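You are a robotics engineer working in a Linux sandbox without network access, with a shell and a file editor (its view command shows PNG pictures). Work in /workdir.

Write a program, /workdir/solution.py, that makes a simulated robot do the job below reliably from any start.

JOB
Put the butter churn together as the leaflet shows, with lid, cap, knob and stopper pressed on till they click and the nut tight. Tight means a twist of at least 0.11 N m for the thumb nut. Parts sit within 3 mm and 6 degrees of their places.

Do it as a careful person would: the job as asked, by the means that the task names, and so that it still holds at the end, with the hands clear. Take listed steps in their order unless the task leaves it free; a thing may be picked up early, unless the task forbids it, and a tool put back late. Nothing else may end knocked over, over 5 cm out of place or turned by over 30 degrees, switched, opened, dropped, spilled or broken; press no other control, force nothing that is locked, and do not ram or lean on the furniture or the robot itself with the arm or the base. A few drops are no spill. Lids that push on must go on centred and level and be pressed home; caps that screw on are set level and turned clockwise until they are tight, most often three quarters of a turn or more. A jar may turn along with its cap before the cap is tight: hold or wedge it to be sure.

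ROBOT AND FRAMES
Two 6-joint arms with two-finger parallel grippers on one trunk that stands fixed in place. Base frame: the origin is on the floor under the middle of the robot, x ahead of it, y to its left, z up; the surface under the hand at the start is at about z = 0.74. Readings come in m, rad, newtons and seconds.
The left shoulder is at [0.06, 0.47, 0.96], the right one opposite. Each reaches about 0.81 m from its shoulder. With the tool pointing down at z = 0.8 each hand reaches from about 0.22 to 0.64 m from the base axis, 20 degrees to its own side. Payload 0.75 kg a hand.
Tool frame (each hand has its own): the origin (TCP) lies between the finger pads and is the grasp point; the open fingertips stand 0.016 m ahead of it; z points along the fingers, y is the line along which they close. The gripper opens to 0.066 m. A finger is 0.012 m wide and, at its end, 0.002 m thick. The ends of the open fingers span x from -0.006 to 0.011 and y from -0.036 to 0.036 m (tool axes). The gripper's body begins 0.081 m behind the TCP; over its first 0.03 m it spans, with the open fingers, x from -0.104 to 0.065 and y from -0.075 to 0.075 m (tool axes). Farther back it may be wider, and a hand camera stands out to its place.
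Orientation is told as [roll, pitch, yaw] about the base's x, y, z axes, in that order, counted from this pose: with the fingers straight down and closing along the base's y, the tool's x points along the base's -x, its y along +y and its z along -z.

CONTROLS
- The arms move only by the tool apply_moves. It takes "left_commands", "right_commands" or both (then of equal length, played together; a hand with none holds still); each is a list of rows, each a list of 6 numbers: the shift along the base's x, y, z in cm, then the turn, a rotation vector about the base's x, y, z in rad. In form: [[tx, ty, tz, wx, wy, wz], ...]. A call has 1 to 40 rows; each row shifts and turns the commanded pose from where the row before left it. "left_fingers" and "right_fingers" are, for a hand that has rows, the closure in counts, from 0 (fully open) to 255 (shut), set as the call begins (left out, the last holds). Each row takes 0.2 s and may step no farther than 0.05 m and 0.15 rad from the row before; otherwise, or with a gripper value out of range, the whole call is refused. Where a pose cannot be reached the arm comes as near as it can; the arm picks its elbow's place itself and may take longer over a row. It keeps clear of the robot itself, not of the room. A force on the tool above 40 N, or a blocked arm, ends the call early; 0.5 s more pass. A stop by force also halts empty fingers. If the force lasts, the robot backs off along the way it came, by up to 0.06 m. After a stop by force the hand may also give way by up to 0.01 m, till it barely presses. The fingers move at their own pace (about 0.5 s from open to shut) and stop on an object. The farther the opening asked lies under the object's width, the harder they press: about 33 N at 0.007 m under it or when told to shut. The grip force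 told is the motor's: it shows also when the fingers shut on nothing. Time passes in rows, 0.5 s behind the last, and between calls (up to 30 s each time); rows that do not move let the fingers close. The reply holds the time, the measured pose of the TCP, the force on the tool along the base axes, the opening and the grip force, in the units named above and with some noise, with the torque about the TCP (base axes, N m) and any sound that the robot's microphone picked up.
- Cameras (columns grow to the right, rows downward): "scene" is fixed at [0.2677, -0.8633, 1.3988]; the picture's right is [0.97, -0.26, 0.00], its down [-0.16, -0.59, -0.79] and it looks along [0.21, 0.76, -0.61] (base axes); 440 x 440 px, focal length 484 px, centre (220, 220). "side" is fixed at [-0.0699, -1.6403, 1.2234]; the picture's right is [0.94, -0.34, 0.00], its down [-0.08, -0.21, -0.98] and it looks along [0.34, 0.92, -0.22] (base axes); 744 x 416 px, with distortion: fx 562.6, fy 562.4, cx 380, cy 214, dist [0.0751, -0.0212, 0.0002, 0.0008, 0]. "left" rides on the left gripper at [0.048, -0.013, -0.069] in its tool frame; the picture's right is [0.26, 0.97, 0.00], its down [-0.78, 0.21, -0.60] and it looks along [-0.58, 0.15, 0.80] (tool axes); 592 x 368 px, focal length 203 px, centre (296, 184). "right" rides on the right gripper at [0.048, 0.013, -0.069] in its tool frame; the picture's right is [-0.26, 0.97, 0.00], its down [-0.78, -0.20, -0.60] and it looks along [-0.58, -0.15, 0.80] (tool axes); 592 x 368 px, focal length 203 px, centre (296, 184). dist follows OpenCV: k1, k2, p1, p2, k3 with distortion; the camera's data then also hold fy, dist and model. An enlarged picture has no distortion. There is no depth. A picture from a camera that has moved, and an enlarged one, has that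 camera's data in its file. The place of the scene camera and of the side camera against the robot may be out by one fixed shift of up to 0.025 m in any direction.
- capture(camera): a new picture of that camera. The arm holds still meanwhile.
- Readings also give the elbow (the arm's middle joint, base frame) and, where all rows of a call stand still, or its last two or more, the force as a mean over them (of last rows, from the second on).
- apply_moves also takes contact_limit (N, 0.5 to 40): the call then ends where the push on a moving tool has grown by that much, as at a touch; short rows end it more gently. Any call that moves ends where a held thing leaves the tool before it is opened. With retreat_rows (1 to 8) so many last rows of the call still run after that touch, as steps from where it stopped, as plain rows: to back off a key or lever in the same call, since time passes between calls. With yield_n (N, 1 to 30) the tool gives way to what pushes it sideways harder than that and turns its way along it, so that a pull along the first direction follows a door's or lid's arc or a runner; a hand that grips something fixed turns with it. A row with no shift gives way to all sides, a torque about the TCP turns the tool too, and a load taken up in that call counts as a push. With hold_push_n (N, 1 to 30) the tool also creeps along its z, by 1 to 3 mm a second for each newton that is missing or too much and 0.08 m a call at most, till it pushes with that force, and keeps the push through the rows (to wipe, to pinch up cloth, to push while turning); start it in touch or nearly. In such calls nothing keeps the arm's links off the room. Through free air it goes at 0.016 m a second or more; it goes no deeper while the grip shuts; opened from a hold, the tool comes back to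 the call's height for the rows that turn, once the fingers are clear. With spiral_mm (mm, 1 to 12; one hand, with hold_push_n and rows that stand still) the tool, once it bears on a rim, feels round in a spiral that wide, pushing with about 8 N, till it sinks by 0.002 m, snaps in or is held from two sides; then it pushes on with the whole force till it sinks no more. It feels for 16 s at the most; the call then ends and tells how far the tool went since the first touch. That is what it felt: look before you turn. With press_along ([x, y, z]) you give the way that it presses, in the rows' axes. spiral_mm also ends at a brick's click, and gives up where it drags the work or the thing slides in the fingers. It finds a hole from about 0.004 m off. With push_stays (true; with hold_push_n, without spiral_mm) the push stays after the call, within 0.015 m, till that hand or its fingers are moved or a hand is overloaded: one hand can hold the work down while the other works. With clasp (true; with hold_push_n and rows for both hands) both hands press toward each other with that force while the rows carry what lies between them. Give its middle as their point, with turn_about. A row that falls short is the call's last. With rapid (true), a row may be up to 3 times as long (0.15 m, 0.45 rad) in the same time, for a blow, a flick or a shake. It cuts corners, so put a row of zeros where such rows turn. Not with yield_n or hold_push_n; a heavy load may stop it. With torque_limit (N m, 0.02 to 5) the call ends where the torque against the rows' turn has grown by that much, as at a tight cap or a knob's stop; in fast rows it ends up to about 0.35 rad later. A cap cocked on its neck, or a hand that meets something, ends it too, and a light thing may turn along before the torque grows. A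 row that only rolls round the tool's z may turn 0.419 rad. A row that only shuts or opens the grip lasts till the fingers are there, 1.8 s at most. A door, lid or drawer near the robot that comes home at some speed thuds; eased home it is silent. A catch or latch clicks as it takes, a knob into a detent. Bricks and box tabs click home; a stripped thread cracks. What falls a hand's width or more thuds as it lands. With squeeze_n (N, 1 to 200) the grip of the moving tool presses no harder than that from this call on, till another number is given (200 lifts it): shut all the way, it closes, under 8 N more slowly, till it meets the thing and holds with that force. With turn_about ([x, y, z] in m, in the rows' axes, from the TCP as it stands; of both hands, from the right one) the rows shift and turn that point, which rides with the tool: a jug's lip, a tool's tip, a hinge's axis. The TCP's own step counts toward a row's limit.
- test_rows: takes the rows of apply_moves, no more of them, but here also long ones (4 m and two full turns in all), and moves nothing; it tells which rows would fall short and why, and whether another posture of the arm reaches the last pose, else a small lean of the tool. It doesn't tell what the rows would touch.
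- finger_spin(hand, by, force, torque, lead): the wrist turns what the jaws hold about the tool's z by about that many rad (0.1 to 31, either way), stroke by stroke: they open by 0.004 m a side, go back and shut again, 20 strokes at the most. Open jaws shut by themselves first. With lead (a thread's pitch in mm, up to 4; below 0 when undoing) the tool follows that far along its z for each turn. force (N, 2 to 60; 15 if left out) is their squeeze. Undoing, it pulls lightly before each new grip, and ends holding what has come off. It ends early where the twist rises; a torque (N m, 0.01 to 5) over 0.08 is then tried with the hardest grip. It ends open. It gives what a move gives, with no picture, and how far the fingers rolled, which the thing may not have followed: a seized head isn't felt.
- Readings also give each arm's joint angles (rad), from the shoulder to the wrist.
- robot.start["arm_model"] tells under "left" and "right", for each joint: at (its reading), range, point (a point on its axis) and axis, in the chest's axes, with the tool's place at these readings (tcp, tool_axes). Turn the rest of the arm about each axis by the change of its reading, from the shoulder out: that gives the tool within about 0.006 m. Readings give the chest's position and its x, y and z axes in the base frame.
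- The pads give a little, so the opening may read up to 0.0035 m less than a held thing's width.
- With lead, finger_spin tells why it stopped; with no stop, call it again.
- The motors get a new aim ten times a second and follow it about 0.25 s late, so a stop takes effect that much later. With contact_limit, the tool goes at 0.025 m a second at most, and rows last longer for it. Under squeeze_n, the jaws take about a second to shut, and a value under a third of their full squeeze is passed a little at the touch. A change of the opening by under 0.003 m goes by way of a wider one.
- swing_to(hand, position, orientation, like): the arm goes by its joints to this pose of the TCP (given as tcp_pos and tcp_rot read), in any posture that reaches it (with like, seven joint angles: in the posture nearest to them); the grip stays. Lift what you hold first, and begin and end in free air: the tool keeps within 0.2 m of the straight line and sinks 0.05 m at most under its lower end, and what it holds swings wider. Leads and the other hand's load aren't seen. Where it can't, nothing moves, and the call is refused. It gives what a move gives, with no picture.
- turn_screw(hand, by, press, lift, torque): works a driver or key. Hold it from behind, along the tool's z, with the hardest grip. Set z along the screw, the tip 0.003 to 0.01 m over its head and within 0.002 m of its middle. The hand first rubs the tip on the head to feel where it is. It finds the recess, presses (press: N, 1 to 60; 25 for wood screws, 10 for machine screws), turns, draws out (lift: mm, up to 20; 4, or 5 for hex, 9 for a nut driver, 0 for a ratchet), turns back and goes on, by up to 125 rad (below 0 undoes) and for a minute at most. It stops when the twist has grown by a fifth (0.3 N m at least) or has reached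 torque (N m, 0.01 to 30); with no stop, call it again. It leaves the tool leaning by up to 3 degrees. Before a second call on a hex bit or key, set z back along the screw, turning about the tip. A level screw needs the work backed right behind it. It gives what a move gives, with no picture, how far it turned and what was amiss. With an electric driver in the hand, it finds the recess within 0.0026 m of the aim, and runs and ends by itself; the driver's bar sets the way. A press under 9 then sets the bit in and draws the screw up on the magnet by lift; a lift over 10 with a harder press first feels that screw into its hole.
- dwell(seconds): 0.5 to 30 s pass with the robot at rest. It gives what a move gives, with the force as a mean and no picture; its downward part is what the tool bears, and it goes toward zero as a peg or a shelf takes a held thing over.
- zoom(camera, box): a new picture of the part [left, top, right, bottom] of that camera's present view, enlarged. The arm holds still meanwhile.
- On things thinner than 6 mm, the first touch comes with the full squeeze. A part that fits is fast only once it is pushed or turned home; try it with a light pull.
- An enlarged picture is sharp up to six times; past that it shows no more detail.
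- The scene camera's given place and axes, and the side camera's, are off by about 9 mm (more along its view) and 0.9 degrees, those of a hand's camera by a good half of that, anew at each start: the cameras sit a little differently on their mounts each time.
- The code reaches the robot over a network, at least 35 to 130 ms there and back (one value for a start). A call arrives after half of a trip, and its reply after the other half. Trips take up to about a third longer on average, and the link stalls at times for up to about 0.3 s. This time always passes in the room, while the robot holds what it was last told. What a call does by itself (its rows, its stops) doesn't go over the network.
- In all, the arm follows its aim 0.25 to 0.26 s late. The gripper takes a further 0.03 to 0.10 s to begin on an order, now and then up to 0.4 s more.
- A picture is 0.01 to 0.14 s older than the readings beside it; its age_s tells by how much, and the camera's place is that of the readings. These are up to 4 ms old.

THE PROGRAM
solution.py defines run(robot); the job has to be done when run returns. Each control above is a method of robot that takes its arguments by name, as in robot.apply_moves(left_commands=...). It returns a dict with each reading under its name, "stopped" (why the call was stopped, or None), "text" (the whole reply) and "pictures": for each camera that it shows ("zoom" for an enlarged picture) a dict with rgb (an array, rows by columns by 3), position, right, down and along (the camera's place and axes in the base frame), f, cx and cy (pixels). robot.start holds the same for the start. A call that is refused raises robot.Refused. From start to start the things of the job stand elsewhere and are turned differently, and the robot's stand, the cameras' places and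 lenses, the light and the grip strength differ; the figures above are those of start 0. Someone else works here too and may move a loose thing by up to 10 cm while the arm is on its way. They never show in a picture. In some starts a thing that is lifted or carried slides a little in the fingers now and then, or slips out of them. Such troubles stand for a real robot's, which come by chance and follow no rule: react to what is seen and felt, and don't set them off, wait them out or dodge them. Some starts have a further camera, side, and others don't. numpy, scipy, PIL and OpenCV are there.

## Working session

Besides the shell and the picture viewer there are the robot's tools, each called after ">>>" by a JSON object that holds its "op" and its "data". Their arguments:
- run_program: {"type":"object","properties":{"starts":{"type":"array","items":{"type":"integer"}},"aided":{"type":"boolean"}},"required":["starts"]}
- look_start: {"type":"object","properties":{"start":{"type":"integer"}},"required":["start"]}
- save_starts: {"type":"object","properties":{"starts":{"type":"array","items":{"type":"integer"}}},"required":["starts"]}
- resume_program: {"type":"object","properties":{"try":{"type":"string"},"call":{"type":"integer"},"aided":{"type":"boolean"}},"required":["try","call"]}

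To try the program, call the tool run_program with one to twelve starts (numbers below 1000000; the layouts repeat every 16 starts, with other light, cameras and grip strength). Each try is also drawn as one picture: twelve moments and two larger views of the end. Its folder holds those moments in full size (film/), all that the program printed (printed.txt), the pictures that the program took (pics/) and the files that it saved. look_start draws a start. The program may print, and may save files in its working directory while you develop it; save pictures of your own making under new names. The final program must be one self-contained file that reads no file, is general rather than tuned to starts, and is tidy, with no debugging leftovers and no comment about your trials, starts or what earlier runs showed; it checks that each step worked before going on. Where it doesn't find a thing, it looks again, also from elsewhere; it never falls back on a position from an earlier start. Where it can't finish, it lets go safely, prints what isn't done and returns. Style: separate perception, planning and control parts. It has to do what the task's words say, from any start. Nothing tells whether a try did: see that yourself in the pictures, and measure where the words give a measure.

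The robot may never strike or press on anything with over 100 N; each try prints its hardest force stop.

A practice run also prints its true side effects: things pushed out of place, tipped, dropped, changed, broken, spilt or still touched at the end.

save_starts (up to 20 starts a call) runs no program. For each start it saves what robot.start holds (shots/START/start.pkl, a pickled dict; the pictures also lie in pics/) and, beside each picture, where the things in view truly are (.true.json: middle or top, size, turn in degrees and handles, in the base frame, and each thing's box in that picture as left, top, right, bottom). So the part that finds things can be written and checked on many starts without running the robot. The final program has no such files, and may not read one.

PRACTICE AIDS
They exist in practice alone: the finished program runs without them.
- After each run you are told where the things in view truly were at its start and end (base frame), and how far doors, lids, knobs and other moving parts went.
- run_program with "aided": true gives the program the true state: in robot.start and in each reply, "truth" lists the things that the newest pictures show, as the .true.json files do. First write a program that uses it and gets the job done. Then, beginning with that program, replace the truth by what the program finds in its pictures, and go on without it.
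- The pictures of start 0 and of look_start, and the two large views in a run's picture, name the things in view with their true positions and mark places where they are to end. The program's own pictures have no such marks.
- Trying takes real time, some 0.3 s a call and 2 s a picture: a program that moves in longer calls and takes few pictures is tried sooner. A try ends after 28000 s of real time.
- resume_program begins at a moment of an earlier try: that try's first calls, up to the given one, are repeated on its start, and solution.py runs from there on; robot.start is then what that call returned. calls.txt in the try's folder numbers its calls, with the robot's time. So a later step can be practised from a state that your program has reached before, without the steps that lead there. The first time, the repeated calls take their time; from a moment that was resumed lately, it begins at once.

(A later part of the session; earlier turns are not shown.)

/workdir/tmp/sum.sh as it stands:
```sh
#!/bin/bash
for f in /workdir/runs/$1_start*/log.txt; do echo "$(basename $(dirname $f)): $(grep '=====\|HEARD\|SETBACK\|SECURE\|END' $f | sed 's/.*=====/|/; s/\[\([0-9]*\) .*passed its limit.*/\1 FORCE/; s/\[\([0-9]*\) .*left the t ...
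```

```bash
cd /workdir; tmp/sum.sh 048 | cut -c1-330; sed -n '/===== knob/,$p' runs/048_start42/log.txt | grep -v "lean\|truth [^k]" | cut -c1-150 | head -50
```

```text
048_start11: | jar | paddle | lid 161 snap | gear | cap 243 snap 245 pop SECURE cap 1 2 253 snap | wheel | nut 326 pop 328 snap | knob 439 ! the knob is not where it was 498 ! the knob is not where it was 551 thud 559 ! the knob is not where it was 601 LOST None 601 ! stopped in row 4 (left hand): the held thing left the tool; t
048_start16: | jar | paddle | lid 166 snap | gear | cap 240 snap 243 pop SECURE cap 1 2 SECURE lid 1 2 SECURE cap 1 2 SECURE lid 1 2 SECURE cap 1 2 323 ! the cap is not where it was 324 thud, thud, thud, thud 339 ! the cap is not where it was 353 ! the cap is not where it was 367 ! the cap is not where it was 381 ! the cap is no
048_start19: | jar | paddle | lid 157 snap | gear | cap 283 snap | wheel | nut 485 LOST None 489 ! stopped in row 14 (right hand): the held thing left the tool; the commanded pose is now the measured one | knob 612 ! the knob is not where it was 671 ! the knob is not where it was 725 thud 733 ! the knob is not where it was 767 F
048_start21: | jar | paddle 92 ! the paddle is not where it was | lid 190 snap | gear | cap 281 snap | wheel | nut 358 pop 360 snap 384 ! the left hand does not come to its place 394 ! the wheel is not where it was | knob 587 ! the knob is not where it was 830 ! the left hand cannot take the knob 841 ! the left hand cannot take 
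048_start23: | jar | paddle | lid 186 snap | gear | cap 258 snap | wheel | nut 337 pop 339 snap 420 LOST None 424 ! stopped in row 38 (right hand): the held thing left the tool; the commanded pose is now the measured one | knob 518 ! the knob is not where it was 583 ! the knob is not where it was 638 thud 646 ! the knob is not w
048_start27: | jar 58 ! the jar is not where it was | paddle | lid 183 snap | gear | cap 270 snap | wheel | nut 349 pop 351 snap 375 ! the left hand does not come to its place 385 ! the wheel is not where it was 446 ! the nut has shifted | knob 615 snap | stopper 699 snap END cpu 107 
048_start28: | jar | paddle | lid 178 snap | gear | cap 283 snap 285 pop SECURE cap 1 2 294 snap | wheel | nut | knob 528 thud 536 ! the knob is not where it was 561 ! the right hand cannot take the knob 568 ! the right hand cannot take the knob 575 ! the right hand cannot take the knob 582 ! the right hand cannot take the knob 
048_start33: | jar | paddle | lid 167 snap | gear | cap 262 snap 263 pop SECURE cap 1 2 272 snap | wheel | nut 386 pop 388 snap | knob 567 ! the knob is not where it was 628 ! the knob is not where it was 691 ! the knob is not where it was 756 ! the knob is not where it was 815 ! the knob is not where it was 878 ! the knob is no
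048_start42: | jar | paddle | lid 168 snap | gear | cap 283 snap 284 pop SECURE cap 1 2 293 snap | wheel | nut | knob 518 thud 526 ! the knob is not where it was 549 ! the right hand cannot take the knob 560 ! the right hand cannot take the knob 571 ! the right hand cannot take the knob 582 ! the right hand cannot take the knob 
048_start45: | jar | paddle | lid 180 snap | gear | cap 289 snap | wheel | nut 439 LOST None 443 ! stopped in row 19 (left hand): the held thing left the tool; the commanded pose is now the measured one | knob 569 ! the knob is not where it was 632 ! the knob is not where it was 698 ! the knob is not where it was 763 ! the knob 
048_start47: 182 ! not found: gear | jar | paddle | lid 468 snap | gear | cap 559 snap | wheel | nut | knob 807 thud 815 ! the knob is not where it was 904 thud 912 ! the knob is not where it was 1018 thud 1025 ! the wheel is not where it was 1038 ! the knob is not where it was 1116 thud 1124 ! the knob is not where it was 1172 
048_start7: | jar 63 ! the cap is not where it was | paddle | lid 171 snap | gear | cap 261 snap 262 pop SECURE cap 1 2 271 snap | wheel | nut 353 pop 355 snap | knob 520 ! the knob is not where it was 588 ! the knob is not where it was 609 ! the right hand cannot take the knob 617 ! the right hand cannot take the knob 624 ! the
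[481 904s] ===== knob
[484 912s] sight knob 0.89 1.00 n162 [ 518.6 -222.5  747.9] tilt 0.3 yaw -0.1 v148
[488 914s] sight knob 0.85 0.87 n163 [ 519.3 -223.5  747.7] tilt 0.2 yaw -0.0 v149
[490 918s] sight knob 0.76 0.85 n163 [ 519.3 -223.4  747.8] tilt 0.1 yaw -0.0 v150
[490 918s]   miss [ 0.57 -0.88  0.29] 0.3
[492 921s]   gripped 0.0181 33.7 [ 2.4  0.9 31.7] tilt 179.9 yaw -151.5 [0.47 0.82 1.25 0.05 1.07 0.03]
[494 923s]   load 0.75 0.85 [ 2.3 -0.2 30.7] tilt 179.8 yaw -151.5 0.0181 v151
[496 929s] sight lid 0.51 0.56 n511 [264.  -10.5 860.5] tilt 0.3 yaw -176.3 v152
[497 929s] sight lid 0.50 0.57 n516 [264.3 -11.1 860.4] tilt 0.0 yaw -176.3 v153
[498 929s]   INSPECT wheel 0.49 0.85 n558 [0.2 0.4 0.2] tilt 0.3 yaw 106.2 v154
[499 929s]   load 0.79 0.94 [ 2.3 -0.2 30.7] tilt 179.8 yaw -151.5 0.0181 v155
[501 936s] track wheel 0.50 0.58 n249 [226.1 -13.7 876.5] tilt 0.2 yaw -70.1 v156
[501 936s]   miss [1.22 0.55 2.92] 1.1
[503 938s] track wheel 0.47 0.52 n258 [226.1 -13.6 876.3] tilt 0.2 yaw -70.1 v157
[503 938s]   miss [0.89 1.45 2.8 ] 0.5
[505 941s] track wheel 0.48 0.64 n276 [226.1 -13.8 876.4] tilt 0.3 yaw -70.1 v158
[505 941s]   miss [ 0.57 -0.6   0.27] 0.4
[506 941s]   load 0.74 0.94 [ 2.4 -0.2 30.3] tilt 180.0 yaw -151.5 0.0181 v159
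[507 944s]   lower 8.0 [-0.18  0.34 11.31] [1.1 1.4 4.8]
[508 946s]   lower 8.0 [-0.29  0.55  2.21] [0.1 3.  5.6]
[509 948s]   lower 4.2 [ 0.31  0.93 -0.5 ] [ 6.5 13.7  1.1]
[510 948s]   load 0.76 0.94 [ 2.5 -0.2 30.3] tilt 180.0 yaw -151.5 0.0181 v160
[511 948s] track wheel 0.57 0.75 n196 [226.4 -13.7 876.7] tilt 0.6 yaw -70.2 v161
[511 948s]   REL knob [ 0.6  0.7 -0.4] tilt 0.1 yaw 1.1
[511 948s]    truth knob [0.245, -0.06, 0.923] 123.0 tilt 0 [0.907, 0.939]
[512 951s]   press 6 [-2.1 -4.6  1.7] [243.9 -59.9 927.7]
[513 953s]   press 9 [-1.2 -2.8  1.7] [243.6 -63.3 916.1]
[514 955s]   press 12 [1.1 0.3 9.4] [243.1 -66.3 904.8]
[515 957s]   press 15 [-2.2 -5.5 13.6] [241.5 -71.8 895.7]
[516 960s]   press 18 [-1.2 -3.3  4. ] [239.9 -77.8 875.7]
[518 962s]   > apply_moves None HEARD thud
[520 965s] track lid 0.41 0.58 n342 [263.4 -11.2 860.4] tilt 0.6 yaw -176.4 v162
[521 965s]   INSPECT knob 0.21 0.16 n148 [-2.5  0.2 -0.2] tilt 1.1 yaw 107.0 v163
[521 965s]    truth knob [0.214, -0.058, 0.749] 27.0 tilt 90 [0.736, 0.763]
[523 970s] sight lid 0.60 0.86 n351 [263.8 -11.2 859.6] tilt 0.2 yaw -176.2 v164
[524 970s] sight lid 0.64 0.87 n353 [263.9 -11.4 859.7] tilt 0.1 yaw -176.2 v165
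[525 970s]   INSPECT wheel 0.48 0.67 n485 [0.2 0.3 0.1] tilt 0.4 yaw 106.2 v166
[526 970s]   INSPECT knob 0.20 0.15 n147 [ 2.  -0.2  5.5] tilt 0.5 yaw 106.8 v167
[526 970s]    truth knob [0.214, -0.058, 0.749] 27.0 tilt 90 [0.736, 0.763]
[526 970s] SETBACK the knob is not where it was 
[526 970s]    truth knob [0.214, -0.058, 0.749] 27.0 tilt 90 [0.736, 0.763]
[532 982s] scout knob 0.47 0.96 m0.46 n147 [204.3 -43.3 754.6] tilt 92.1 yaw 26.9 err[-3  0  5] T90 cpu 85
[540 984s]   flipped 0.52 0.29 [218.3 -73.9 750. ] tilt 88.0 yaw 27.4
[540 984s] closer knob 0.52 1.00 m0.52 n146 [204.8 -44.6 753.5] tilt 90.1 yaw 26.8 err[-2 -1  5] T90 v171
[548 991s]   flipped 0.55 0.29 [218.2 -74.2 751.6] tilt 87.3 yaw 28.3
[548 991s] sight knob 0.55 1.00 n146 [204.5 -44.3 746.1] tilt 90.2 yaw 26.9 v175
[549 991s] SETBACK the right hand cannot take the knob 
[549 991s]    truth knob [0.214, -0.058, 0.749] 27.0 tilt 90 [0.736, 0.763]
[559 1002s]   flipped 0.52 0.29 [218.2 -74.  751.1] tilt 87.1 yaw 28.2
[559 1002s] sight knob 0.52 1.00 n146 [204.6 -44.2 746.1] tilt 90.2 yaw 26.8 v179
```

```bash
cd /workdir && sed -n '/===== cap/,$p' runs/048_start16/log.txt | grep -v "lean\|truth [^cgl]" | cut -c1-150 | head -50
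```

```text
[210 317s] ===== cap
[213 324s] sight cap 0.91 0.82 n121 [ 462.4 -371.5  747.8] tilt 0.3 yaw -0.0 v67
[218 328s] sight cap 0.74 0.99 n121 [ 461.6 -371.2  747.2] tilt 0.4 yaw 0.1 v69
[221 330s] sight cap 0.74 0.89 n121 [ 461.8 -371.5  747.5] tilt 0.2 yaw 0.0 v70
[221 330s]   miss [ 1.9  -0.7  -0.69] 0.8
[224 333s] sight cap 0.74 0.93 n122 [ 461.8 -371.4  747.5] tilt 0.2 yaw 0.0 v71
[224 333s]   miss [ 0.37 -0.03  0.77] 0.3
[226 336s]   gripped 0.015 32.8 [ 2.6  0.  18.7] tilt 179.7 yaw -166.3 [ 0.22  0.56  1.83  0.06  0.76 -0.03]
[229 338s]   load 0.85 0.97 [ 2.1 -0.2 18.6] tilt 179.7 yaw -166.4 0.015 v72
[231 345s] sight lid 0.66 0.92 n439 [272.   -2.3 862.7] tilt 0.3 yaw -175.6 v73
[232 345s] sight lid 0.67 0.92 n445 [271.5  -2.5 862.8] tilt 0.0 yaw -175.8 v74
[234 345s]   load 0.83 0.92 [ 2.2 -0.3 18.6] tilt 179.5 yaw -166.4 0.015 v75
[236 349s] track lid 0.71 0.86 n362 [271.8  -2.7 863. ] tilt 0.1 yaw -175.6 v76
[236 349s]   miss [ 0.26 -0.06 -1.51] 0.2
[238 349s]   load 0.83 0.52 [ 2.2 -0.3 18.5] tilt 179.5 yaw -166.4 0.015 v77
[239 352s]   lower 8.0 [ 0.17 -0.07  1.57] [3.8 9.3 5.9]
[240 353s]   > apply_moves None HEARD snap
[240 353s]   lower 3.6 [0.43 0.37 0.46] [ 3.7  4.9 12.7]
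[241 355s]   press 6 [ 4.7  8.8 15.5] [273.2  -0.6 908. ]
[243 359s]   > apply_moves None HEARD pop
[243 359s] SECURE cap 1 2
[245 361s] sight lid 0.57 0.83 n493 [271.7  -2.9 862.9] tilt 0.1 yaw -175.7 v78
[247 364s] sight lid 0.62 0.83 n429 [271.8  -2.8 863.1] tilt 0.1 yaw -175.6 v79
[247 364s]   miss [ 0.24  0.14 -7.54] 0.3
[249 366s] sight lid 0.65 0.82 n398 [271.8  -2.7 862.9] tilt 0.1 yaw -175.4 v80
[249 366s]   miss [0.36 0.42 2.08] 0.1
[251 370s]   press 10 [-1.5 -1.3  2.6] [272.7  -2.8 905.7]
[252 372s]   press 14 [-1.4  2.7 13. ] [272.7  -2.8 901.3]
[253 375s]   press 17 [ 5.  12.5 21.9] [272.2  -2.8 900.9]
[254 377s]   press 20 [ 4.4 14.  23. ] [271.7  -3.8 897.7]
[255 379s]   press 23 [ 3.5 13.  25.3] [271.   -4.8 894.4]
[257 383s] SECURE lid 1 2
[259 385s] sight lid 0.54 0.92 n541 [271.4  -2.6 862.6] tilt 0.2 yaw -175.6 v81
[261 388s] sight lid 0.50 0.68 n470 [271.3  -2.2 863.1] tilt 0.1 yaw -175.6 v82
[261 388s]   miss [ 0.08  0.07 -9.13] 0.3
[263 391s] sight lid 0.50 0.61 n463 [271.4  -2.2 862.9] tilt 0.3 yaw -175.4 v83
[263 391s]   miss [-0.33  1.66 -0.12] 0.3
[265 393s] sight lid 0.48 0.61 n461 [271.2  -2.  863.1] tilt 0.2 yaw -175.5 v84
[265 393s]   miss [-0.41  0.48  0.25] 0.2
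[267 397s]   press 10 [ 2.   6.  13.9] [234.2  -2.1 936.3]
[268 400s]   press 14 [ 1.   8.4 16.2] [234.2  -2.5 934.2]
[269 402s]   press 17 [ 3.  11.1 21.3] [233.4  -4.5 930.6]
[270 404s]   press 20 [ 3.9 13.5 23. ] [233.3  -4.5 928.8]
[271 406s]   press 23 [ 0.4  4.5 14. ] [232.2  -9.  912.2]
[273 410s] SECURE cap 1 2
[275 412s] sight lid 0.66 0.95 n487 [271.1  -3.  862.4] tilt 0.3 yaw -174.6 v85
[277 415s] sight lid 0.62 0.93 n421 [270.8  -3.5 863.1] tilt 0.2 yaw -174.5 v86
[277 415s]   miss [-0.56 -0.29 -8.28] 0.5
[279 418s] sight lid 0.62 0.89 n399 [270.8  -3.5 862.9] tilt 0.1 yaw -174.5 v87
[279 418s]   miss [-0.6   0.49 -0.28] 0.2
```

```bash
cd /workdir && for s in 19 23 45; do echo == $s; grep -B7 -A1 "left the tool.*HEARD" runs/048_start$s/log.txt | grep -v "lean" | head -9 | cut -c1-170; done; grep -h "first press\|first stroke" runs/048_start*/log.txt | cut -c1-110 | paste - - | sed 's/\[[0-9]* [0-9]*s\]//g; s/  */ /g'; grep -h "INSPECT stopper" runs/04[57]*/log.txt | awk '{print $8,$9,$10,$11}' | tr '\n' ';'
```

```text
== 19
[471 805s] track nut 0.72 1.00 n186 [236.   -6.8 913.4] tilt 0.4 yaw -178.3 v153
[471 805s]   miss [ 0.2  -1.29 -1.2 ] 0.1
[475 828s]   stroke False 2.837086208170804 0.09000720570189874 1.3 [ 5.4 11.4  6.8]
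[479 840s] track nut 0.74 1.00 n186 [235.6  -7.  912.3] tilt 0.3 yaw -178.3 v154
[479 840s]   miss [ 0.78 -2.59 -0.97] 0.4
[481 842s] track nut 0.72 1.00 n186 [235.5  -7.  912.5] tilt 0.4 yaw -178.3 v155
[481 842s]   miss [ 0.75 -0.83 -0.8 ] 0.1
[485 861s]   > apply_moves stopped in row 14 (right hand): the held thing left the tool; the commanded pose is now the measured one HEARD None
[489 869s] SETBACK stopped in row 14 (right hand): the held thing left the tool; the commanded pose is now the measured one 
== 23
[411 761s]   miss [ 2.68 -1.32 -1.96] 1.2
[413 764s] track nut 0.76 0.99 n186 [243.1   1.2 911.5] tilt 0.4 yaw -177.0 v132
[413 764s]   miss [ 1.76 -0.84 -4.03] 0.2
[415 766s] track nut 0.76 0.99 n186 [242.8   1.1 911.3] tilt 0.4 yaw -177.0 v133
[415 766s]   miss [ 1.01 -0.91 -2.57] 0.2
[417 768s] track nut 0.75 0.99 n187 [242.7   1.2 911.2] tilt 0.4 yaw -177.0 v134
[417 768s]   miss [ 0.78  0.47 -0.19] 0.2
[420 783s]   > apply_moves stopped in row 38 (right hand): the held thing left the tool; the commanded pose is now the measured one HEARD None
[424 791s] SETBACK stopped in row 38 (right hand): the held thing left the tool; the commanded pose is now the measured one 
== 45
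[430 747s]   miss [-1.38  1.62 -0.05] 0.8
[432 749s] track nut 0.69 0.89 n187 [217.3  -2.9 913.2] tilt 0.1 yaw -179.2 v144
[432 749s]   miss [ 0.2   1.03 -2.16] 0.5
[434 751s] track nut 0.73 0.90 n187 [217.5  -2.6 913.2] tilt 0.2 yaw -179.2 v145
[434 751s]   miss [-0.29  1.73  0.34] 0.4
[436 754s] track nut 0.73 0.86 n187 [217.3  -3.  913.1] tilt 0.2 yaw -179.2 v146
[436 754s]   miss [-0.06  1.39 -0.6 ] 0.2
[439 764s]   > apply_moves stopped in row 19 (left hand): the held thing left the tool; the commanded pose is now the measured one HEARD None
[443 771s] SETBACK stopped in row 19 (left hand): the held thing left the tool; the commanded pose is now the measured one 
 first press [ 3.1 8.4 17.2] [234. -2.1 935.1]	 first stroke [-0.9 -2.6 10.6] [233.6 -3. 933.7] 2.8388068522064183
 first press [ 4.5 10.5 18. ] [240. -4.3 936.4]	 first stroke [ 2.4 5. 14.6] [239.7 -5.2 934.8] 2.8291381127033266
 first press [-0.8 -3.2 10. ] [235.9 -1.6 931.5]	 first stroke [ 5.3 15.6 15.3] [235.6 -0.4 929.2] 2.8319178183064286
 first press [ 0.3 2.2 12.5] [247.1 5.7 934.6]	 first stroke [ 4.5 11.2 15.8] [247.5 4.5 932.7] 2.8293950022098233
 first press [-0.8 -2.9 8.5] [234.3 -1.6 935.4]	 first stroke [ 0.3 1.7 13.6] [233.8 -3.4 933.4] 2.837490009295501
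 first press [ 5.6 12.7 16.8] [236.1 2.4 939.3]	 first stroke [ 2.2 6.3 15.1] [236.8 1.6 938. ] 2.825120194207247
 first press [-1.1 -1.5 7.9] [235.3 2. 935.5]	 first stroke [-1.9 -5.8 9.2] [235.3 0.5 933. ] 2.833068813868954
 first press [-0.4 -1. 9. ] [231.6 -9.2 933.3]	 first stroke [ 3.5 9.4 13.6] [231.2 -7.2 932.3] 2.829514468885477
 first press [ 2.2 7. 14. ] [231.9 -2.6 933.5]	 first stroke [ 4.5 12.3 13. ] [231.6 -2.4 931.8] 2.8282869680353193
 first press [ 5.4 13.2 16.7] [233. -4. 940.7]	 first stroke [ 0.5 0.1 11.7] [233.5 -5.6 939.3] 2.8418815058527076
 first press [ 1.6 3.9 10.6] [247.8 7.2 935.5]	 first stroke [ 3.4 6.3 12.1] [248.5 6.9 934.3] 2.8291251635940924
[-0.1 0. 0.8] tilt;[-0.3 0.1 0.7] tilt;[-0.1 -0.1 0.5] tilt;[-0.3 -0.2 0.9] tilt;[-0.1 0.1 1.1] tilt;[0. 0.2 0.8] tilt;[-0.4 -0.4 1.9] tilt;[ 0.3 -0.3 2.1];[-0.1 -0.3 0.7] tilt;[0.2 0.3 0.5] tilt;[-0. 0.1 0.9] tilt;[0.3 0.1 0.8] tilt;[-0.2 0. 1. ];[-0.1 0.4 1.7] tilt;[0.3 0.2 0.7] tilt;[-0.2 0.1 0.9] tilt;[-0.1 0.3 0.7] tilt;[-0.3 0.1 0.8] tilt;[-0. 0.2 2. ];[0.3 0.3 0.8] tilt;
```

```bash
cd /workdir && grep -v "lean\|truth" runs/048_start47/log.txt | sed -n 1,60p | cut -c1-170; grep "truth gear" runs/048_start47/log.txt | head -2
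```

```text
[11 16s] calib left 0.86 [  6.98   0.75 -10.82] [-0.49  0.15 -0.54]
[20 21s] calib right 0.75 [ 4.03  6.43 -7.42] [ 0.27 -0.28  0.21]
[51 72s] scout lid 0.61 0.89 m0.58 n596 [542.  467.5 744.4] tilt 0.5 yaw -117.2 err[ 1  3 -4] T0 cpu 4
[51 72s] scout jar 0.65 0.75 m0.57 n643 [623.5  50.6 745.5] tilt 1.5 yaw -0.0 err[ 2 -1  5] T0 cpu 5
[51 72s] scout paddle 0.66 0.95 m0.65 n300 [484.  102.5 744.1] tilt 1.3 yaw 92.2 err[-1  1  4] T0 cpu 5
[51 72s] scout wheel 0.47 0.82 m0.43 n583 [ 598.5 -332.6  745.1] tilt 2.8 yaw 153.5 err[-4 12 -2] T0 cpu 12
[55 82s] closer wheel 0.59 0.91 m0.56 n612 [ 598.  -332.1  745.3] tilt 3.1 yaw 153.8 err[-4 13 -2] T0 v2
[55 82s] scout stopper 0.72 0.99 m0.72 n154 [ 415.4 -361.5  744.7] tilt 5.0 yaw -0.1 err[-1 18 -3] T0 cpu 13
[55 82s] scout gear 0.19 1.00 m0.19 n208 [416.7 -88.7 748.2] tilt 18.2 yaw 13.6 err[ 2 -5  2] T31 cpu 14
[62 88s] closer gear 0.19 0.50 m0.14 n201 [407.1 -74.2 749.6] tilt 24.7 yaw 21.7 err[-9  9  3] T31 v6
[62 88s] scout gear 0.00 0.50 m0.00 n0 [0. 0. 0.] tilt 0.0 yaw 0.0 err[-415   82 -746] T31 cpu 15
[62 88s] scout gear 0.00 0.50 m0.00 n0 [0. 0. 0.] tilt 0.0 yaw 0.0 err[-415   82 -746] T31 cpu 15
[62 88s] scout knob 0.75 0.64 m0.61 n131 [ 589.6 -157.7  744.5] tilt 2.9 yaw 0.4 err[-9  7 -4] T0 cpu 15
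[62 88s] scout cap 0.73 0.60 m0.58 n123 [ 463.9 -200.8  744.8] tilt 5.4 yaw -0.1 err[-7 17 -3] T0 cpu 15
[62 88s] scout nut 0.62 1.00 m0.62 n190 [ 495.  -364.9  745.1] tilt 5.2 yaw 0.2 err[-3 10 -3] T0 cpu 15
[73 114s] scout gear 0.18 1.00 m0.18 n206 [403.5 -71.9 746.1] tilt 9.5 yaw 17.6 err[-12  11   0] T31 cpu 16
[82 122s] closer gear 0.53 0.00 m0.27 n201 [404.2 -72.5 750. ] tilt 26.7 yaw 21.7 err[-12  11   3] T31 v10
[82 122s] scout gear 0.00 0.50 m0.00 n0 [0. 0. 0.] tilt 0.0 yaw 0.0 err[-415   82 -746] T31 cpu 17
[82 122s] scout gear 0.00 0.50 m0.00 n0 [0. 0. 0.] tilt 0.0 yaw 0.0 err[-415   82 -746] T31 cpu 17
[125 213s] scout gear 0.27 1.00 m0.27 n210 [412.4 -99.6 750.4] tilt 28.1 yaw 18.7 err[ -4 -16   4] T31 cpu 21
[131 224s] closer gear 0.19 0.50 m0.14 n201 [407.  -74.4 750.1] tilt 26.9 yaw 21.7 err[-10   9   3] T31 v14
[131 224s] scout gear 0.00 0.50 m0.00 n0 [0. 0. 0.] tilt 0.0 yaw 0.0 err[-415   82 -746] T31 cpu 22
[131 224s] scout gear 0.00 0.50 m0.00 n0 [0. 0. 0.] tilt 0.0 yaw 0.0 err[-415   82 -746] T31 cpu 22
[174 316s] scout gear 0.30 0.97 m0.30 n159 [418.1 -81.4 748.9] tilt 21.3 yaw 22.6 err[2 2 2] T31 cpu 25
[182 327s] closer gear 0.31 0.50 m0.23 n201 [402.4 -67.4 753.5] tilt 44.2 yaw 21.1 err[-12  11   6] T31 v18
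[182 327s] scout gear 0.00 0.50 m0.00 n0 [0. 0. 0.] tilt 0.0 yaw 0.0 err[-415   82 -746] T31 cpu 26
[182 327s] scout gear 0.00 0.50 m0.00 n0 [0. 0. 0.] tilt 0.0 yaw 0.0 err[-415   82 -746] T31 cpu 26
[182 327s] SETBACK not found: gear 
[194 341s] calib left 0.85 [  6.91   0.77 -10.65] [-0.55  0.11 -0.61]
[203 347s] calib right 0.75 [ 4.16  6.47 -7.6 ] [ 0.35 -0.28  0.28]
[234 397s] scout gear 0.19 1.00 m0.19 n211 [417.1 -91.6 747.8] tilt 16.4 yaw 12.2 err[ 2 -8  1] T31 cpu 29
[240 403s] closer gear 0.20 0.50 m0.15 n201 [407.3 -73.8 749.9] tilt 26.2 yaw 22.2 err[-9  9  3] T31 v22
[240 403s] scout gear 0.00 0.50 m0.00 n0 [0. 0. 0.] tilt 0.0 yaw 0.0 err[-415   82 -746] T31 cpu 30
[240 403s] scout gear 0.00 0.50 m0.00 n0 [0. 0. 0.] tilt 0.0 yaw 0.0 err[-415   82 -746] T31 cpu 30
[251 428s] scout gear 0.20 1.00 m0.20 n209 [409.2 -72.2 750.4] tilt 29.0 yaw -4.9 err[-8 11  4] T31 cpu 31
[261 436s] closer gear 0.46 0.18 m0.27 n201 [404.1 -72.4 749.9] tilt 26.6 yaw -40.7 err[-12  11   3] T31 v26
[261 436s] scout gear 0.00 0.50 m0.00 n0 [0. 0. 0.] tilt 0.0 yaw 0.0 err[-415   82 -746] T31 cpu 32
[261 436s] scout gear 0.00 0.50 m0.00 n0 [0. 0. 0.] tilt 0.0 yaw 0.0 err[-415   82 -746] T31 cpu 32
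[304 528s] scout gear 0.22 0.93 m0.21 n206 [414.8 -77.6 746.6] tilt 11.4 yaw 20.5 err[-1  5  0] T31 cpu 36
[312 539s] closer gear 0.30 0.50 m0.23 n201 [402.1 -67.3 753.5] tilt 44.2 yaw 21.0 err[-13  11   6] T31 v30
[312 539s] scout gear 0.00 0.50 m0.00 n0 [0. 0. 0.] tilt 0.0 yaw 0.0 err[-415   82 -746] T31 cpu 37
[312 539s] scout gear 0.00 0.50 m0.00 n0 [0. 0. 0.] tilt 0.0 yaw 0.0 err[-415   82 -746] T31 cpu 37
[355 632s] scout gear 0.28 0.92 m0.27 n174 [417.7 -81.3 748.4] tilt 18.9 yaw 22.2 err[1 1 2] T31 cpu 40
[362 642s] closer gear 0.31 0.50 m0.23 n201 [402.4 -67.  753.5] tilt 44.2 yaw 21.1 err[-12  12   6] T31 v34
[362 642s] scout gear 0.00 0.50 m0.00 n0 [0. 0. 0.] tilt 0.0 yaw 0.0 err[-415   82 -746] T31 cpu 41
[362 642s] scout gear 0.00 0.50 m0.00 n0 [0. 0. 0.] tilt 0.0 yaw 0.0 err[-415   82 -746] T31 cpu 41
[362 642s] SURVEY [('lid', 'err[ 1  3 -4] T0'), ('jar', 'err[ 2 -1  5] T0'), ('paddle', 'err[-1  1  4] T0'), ('wheel', 'err[-4 13 -2] T0'), ('stopper', 'err[-1 18 -3] T0'
[362 642s] CHECKPOINT survey call 362 cpu 41
[362 642s] ===== jar
[366 653s] sight jar 0.65 0.72 n741 [621.8  49.1 737.5] tilt 1.5 yaw -0.0 v35
[368 653s] way in 0.38789828002665916 [0.   0.16 0.  ] []
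[370 658s] sight jar 0.45 0.50 n124 [621.   53.6 739.6] tilt 0.5 yaw -0.3 v37
[372 661s] sight jar 0.50 0.50 n189 [624.6  52.5 739.3] tilt 0.4 yaw -0.3 v38
[372 661s]   miss [ 2.18 -0.27 -3.97] 0.4
[374 663s] sight jar 0.51 0.50 n176 [624.   52.6 739.3] tilt 0.5 yaw -0.3 v39
[374 663s]   miss [-0.03 -0.03  2.13] 0.8
[376 666s]   gripped 0.0057 33.0 [ 73.1 -53.8  99.3] tilt 140.8 yaw 148.1 [-0.58  0.9   0.95  0.11  0.6  -0.22]
[381 676s]   load 0.50 0.50 [ 79.3 -51.2  94.6] tilt 143.0 yaw 149.1 0.0057 v42
[386 692s]   load 0.55 0.50 [ 78.5 -50.5  95.5] tilt 142.6 yaw 149.1 0.0057 v45
[388 697s]   lower 4.0 [-1.59 -0.43 17.82] [-7.3 12.6  1.8]
[182 327s]    truth gear [0.415, -0.082, 0.751] -159.0 tilt 31 [0.738, 0.764]
[525 900s]    truth gear [0.273, -0.002, 0.883] -125.0 tilt 0 [0.878, 0.887]
```

```bash
cd /workdir; ls; wc -l src/*; cat build.sh build_final.sh; cat tmp/sum.sh
```

```text
an5.py
build.sh
build_final.sh
calib.py
calib_shapes.py
dv.py
exp1.py
exp2.py
exp3.py
exp4.py
exp5.py
exp6.py
exp7.py
exp8.py
job1.py
job2.py
job3.py
job4.py
job5.py
job6.py
job7.py
ld.py
meas.py
pics
runs
shots
solution.py
src
src_036
src_037
src_040
src_045
src_047
src_048
src_old
start0
tmp
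tools.py
   195 src/a_geometry.py
   164 src/b2_parts.py
   189 src/b_shapes.py
    77 src/base0.py
   169 src/c2_search.py
   228 src/c3_eye.py
   162 src/c_fit.py
   221 src/d_plan.py
    73 src/dev.py
   199 src/e_control.py
   479 src/f_hand.py
   625 src/g_job.py
  2781 total
#!/bin/bash
# usage: build.sh [resume.pkl|-] [until]
R=None; [ -n "$1" ] && [ "$1" != "-" ] && R="'/workdir/$1'"
cat src/a_geometry.py src/b_shapes.py src/b2_parts.py src/c_fit.py src/c2_search.py src/c3_eye.py src/d_plan.py src/e_control.py src/f_hand.py src/g_job.py src/dev.py > solution.py
echo "RESUME=$R; UNTIL='$2'" >> solution.py
python3 -c "import solution"
#!/bin/bash
cat src/a_geometry.py src/b_shapes.py src/b2_parts.py src/c_fit.py src/c2_search.py src/c3_eye.py src/d_plan.py src/e_control.py src/f_hand.py src/g_job.py | grep -v '#dev$' > solution.py
python3 -c "import solution"
#!/bin/bash
for f in /workdir/runs/$1_start*/log.txt; do echo "$(basename $(dirname $f)): $(grep '=====\|HEARD\|SETBACK\|SECURE\|END' $f | sed 's/.*=====/|/; s/\[\([0-9]*\) .*passed its limit.*/\1 FORCE/; s/\[\([0-9]*\) .*left the tool.*HEARD/\1 LOST/; s/\[\([0-9]*\) .*HEARD None//; s/\[\([0-9]*\) .*HEARD/\1/; s/\[\([0-9]*\) .*SETBACK/\1 !/; s/.*\(SECURE\)/\1/; s/.*END.*cpu/END cpu/' | tr '\n' ' ' | sed 's/  */ /g' | cut -c1-600)"; done
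```

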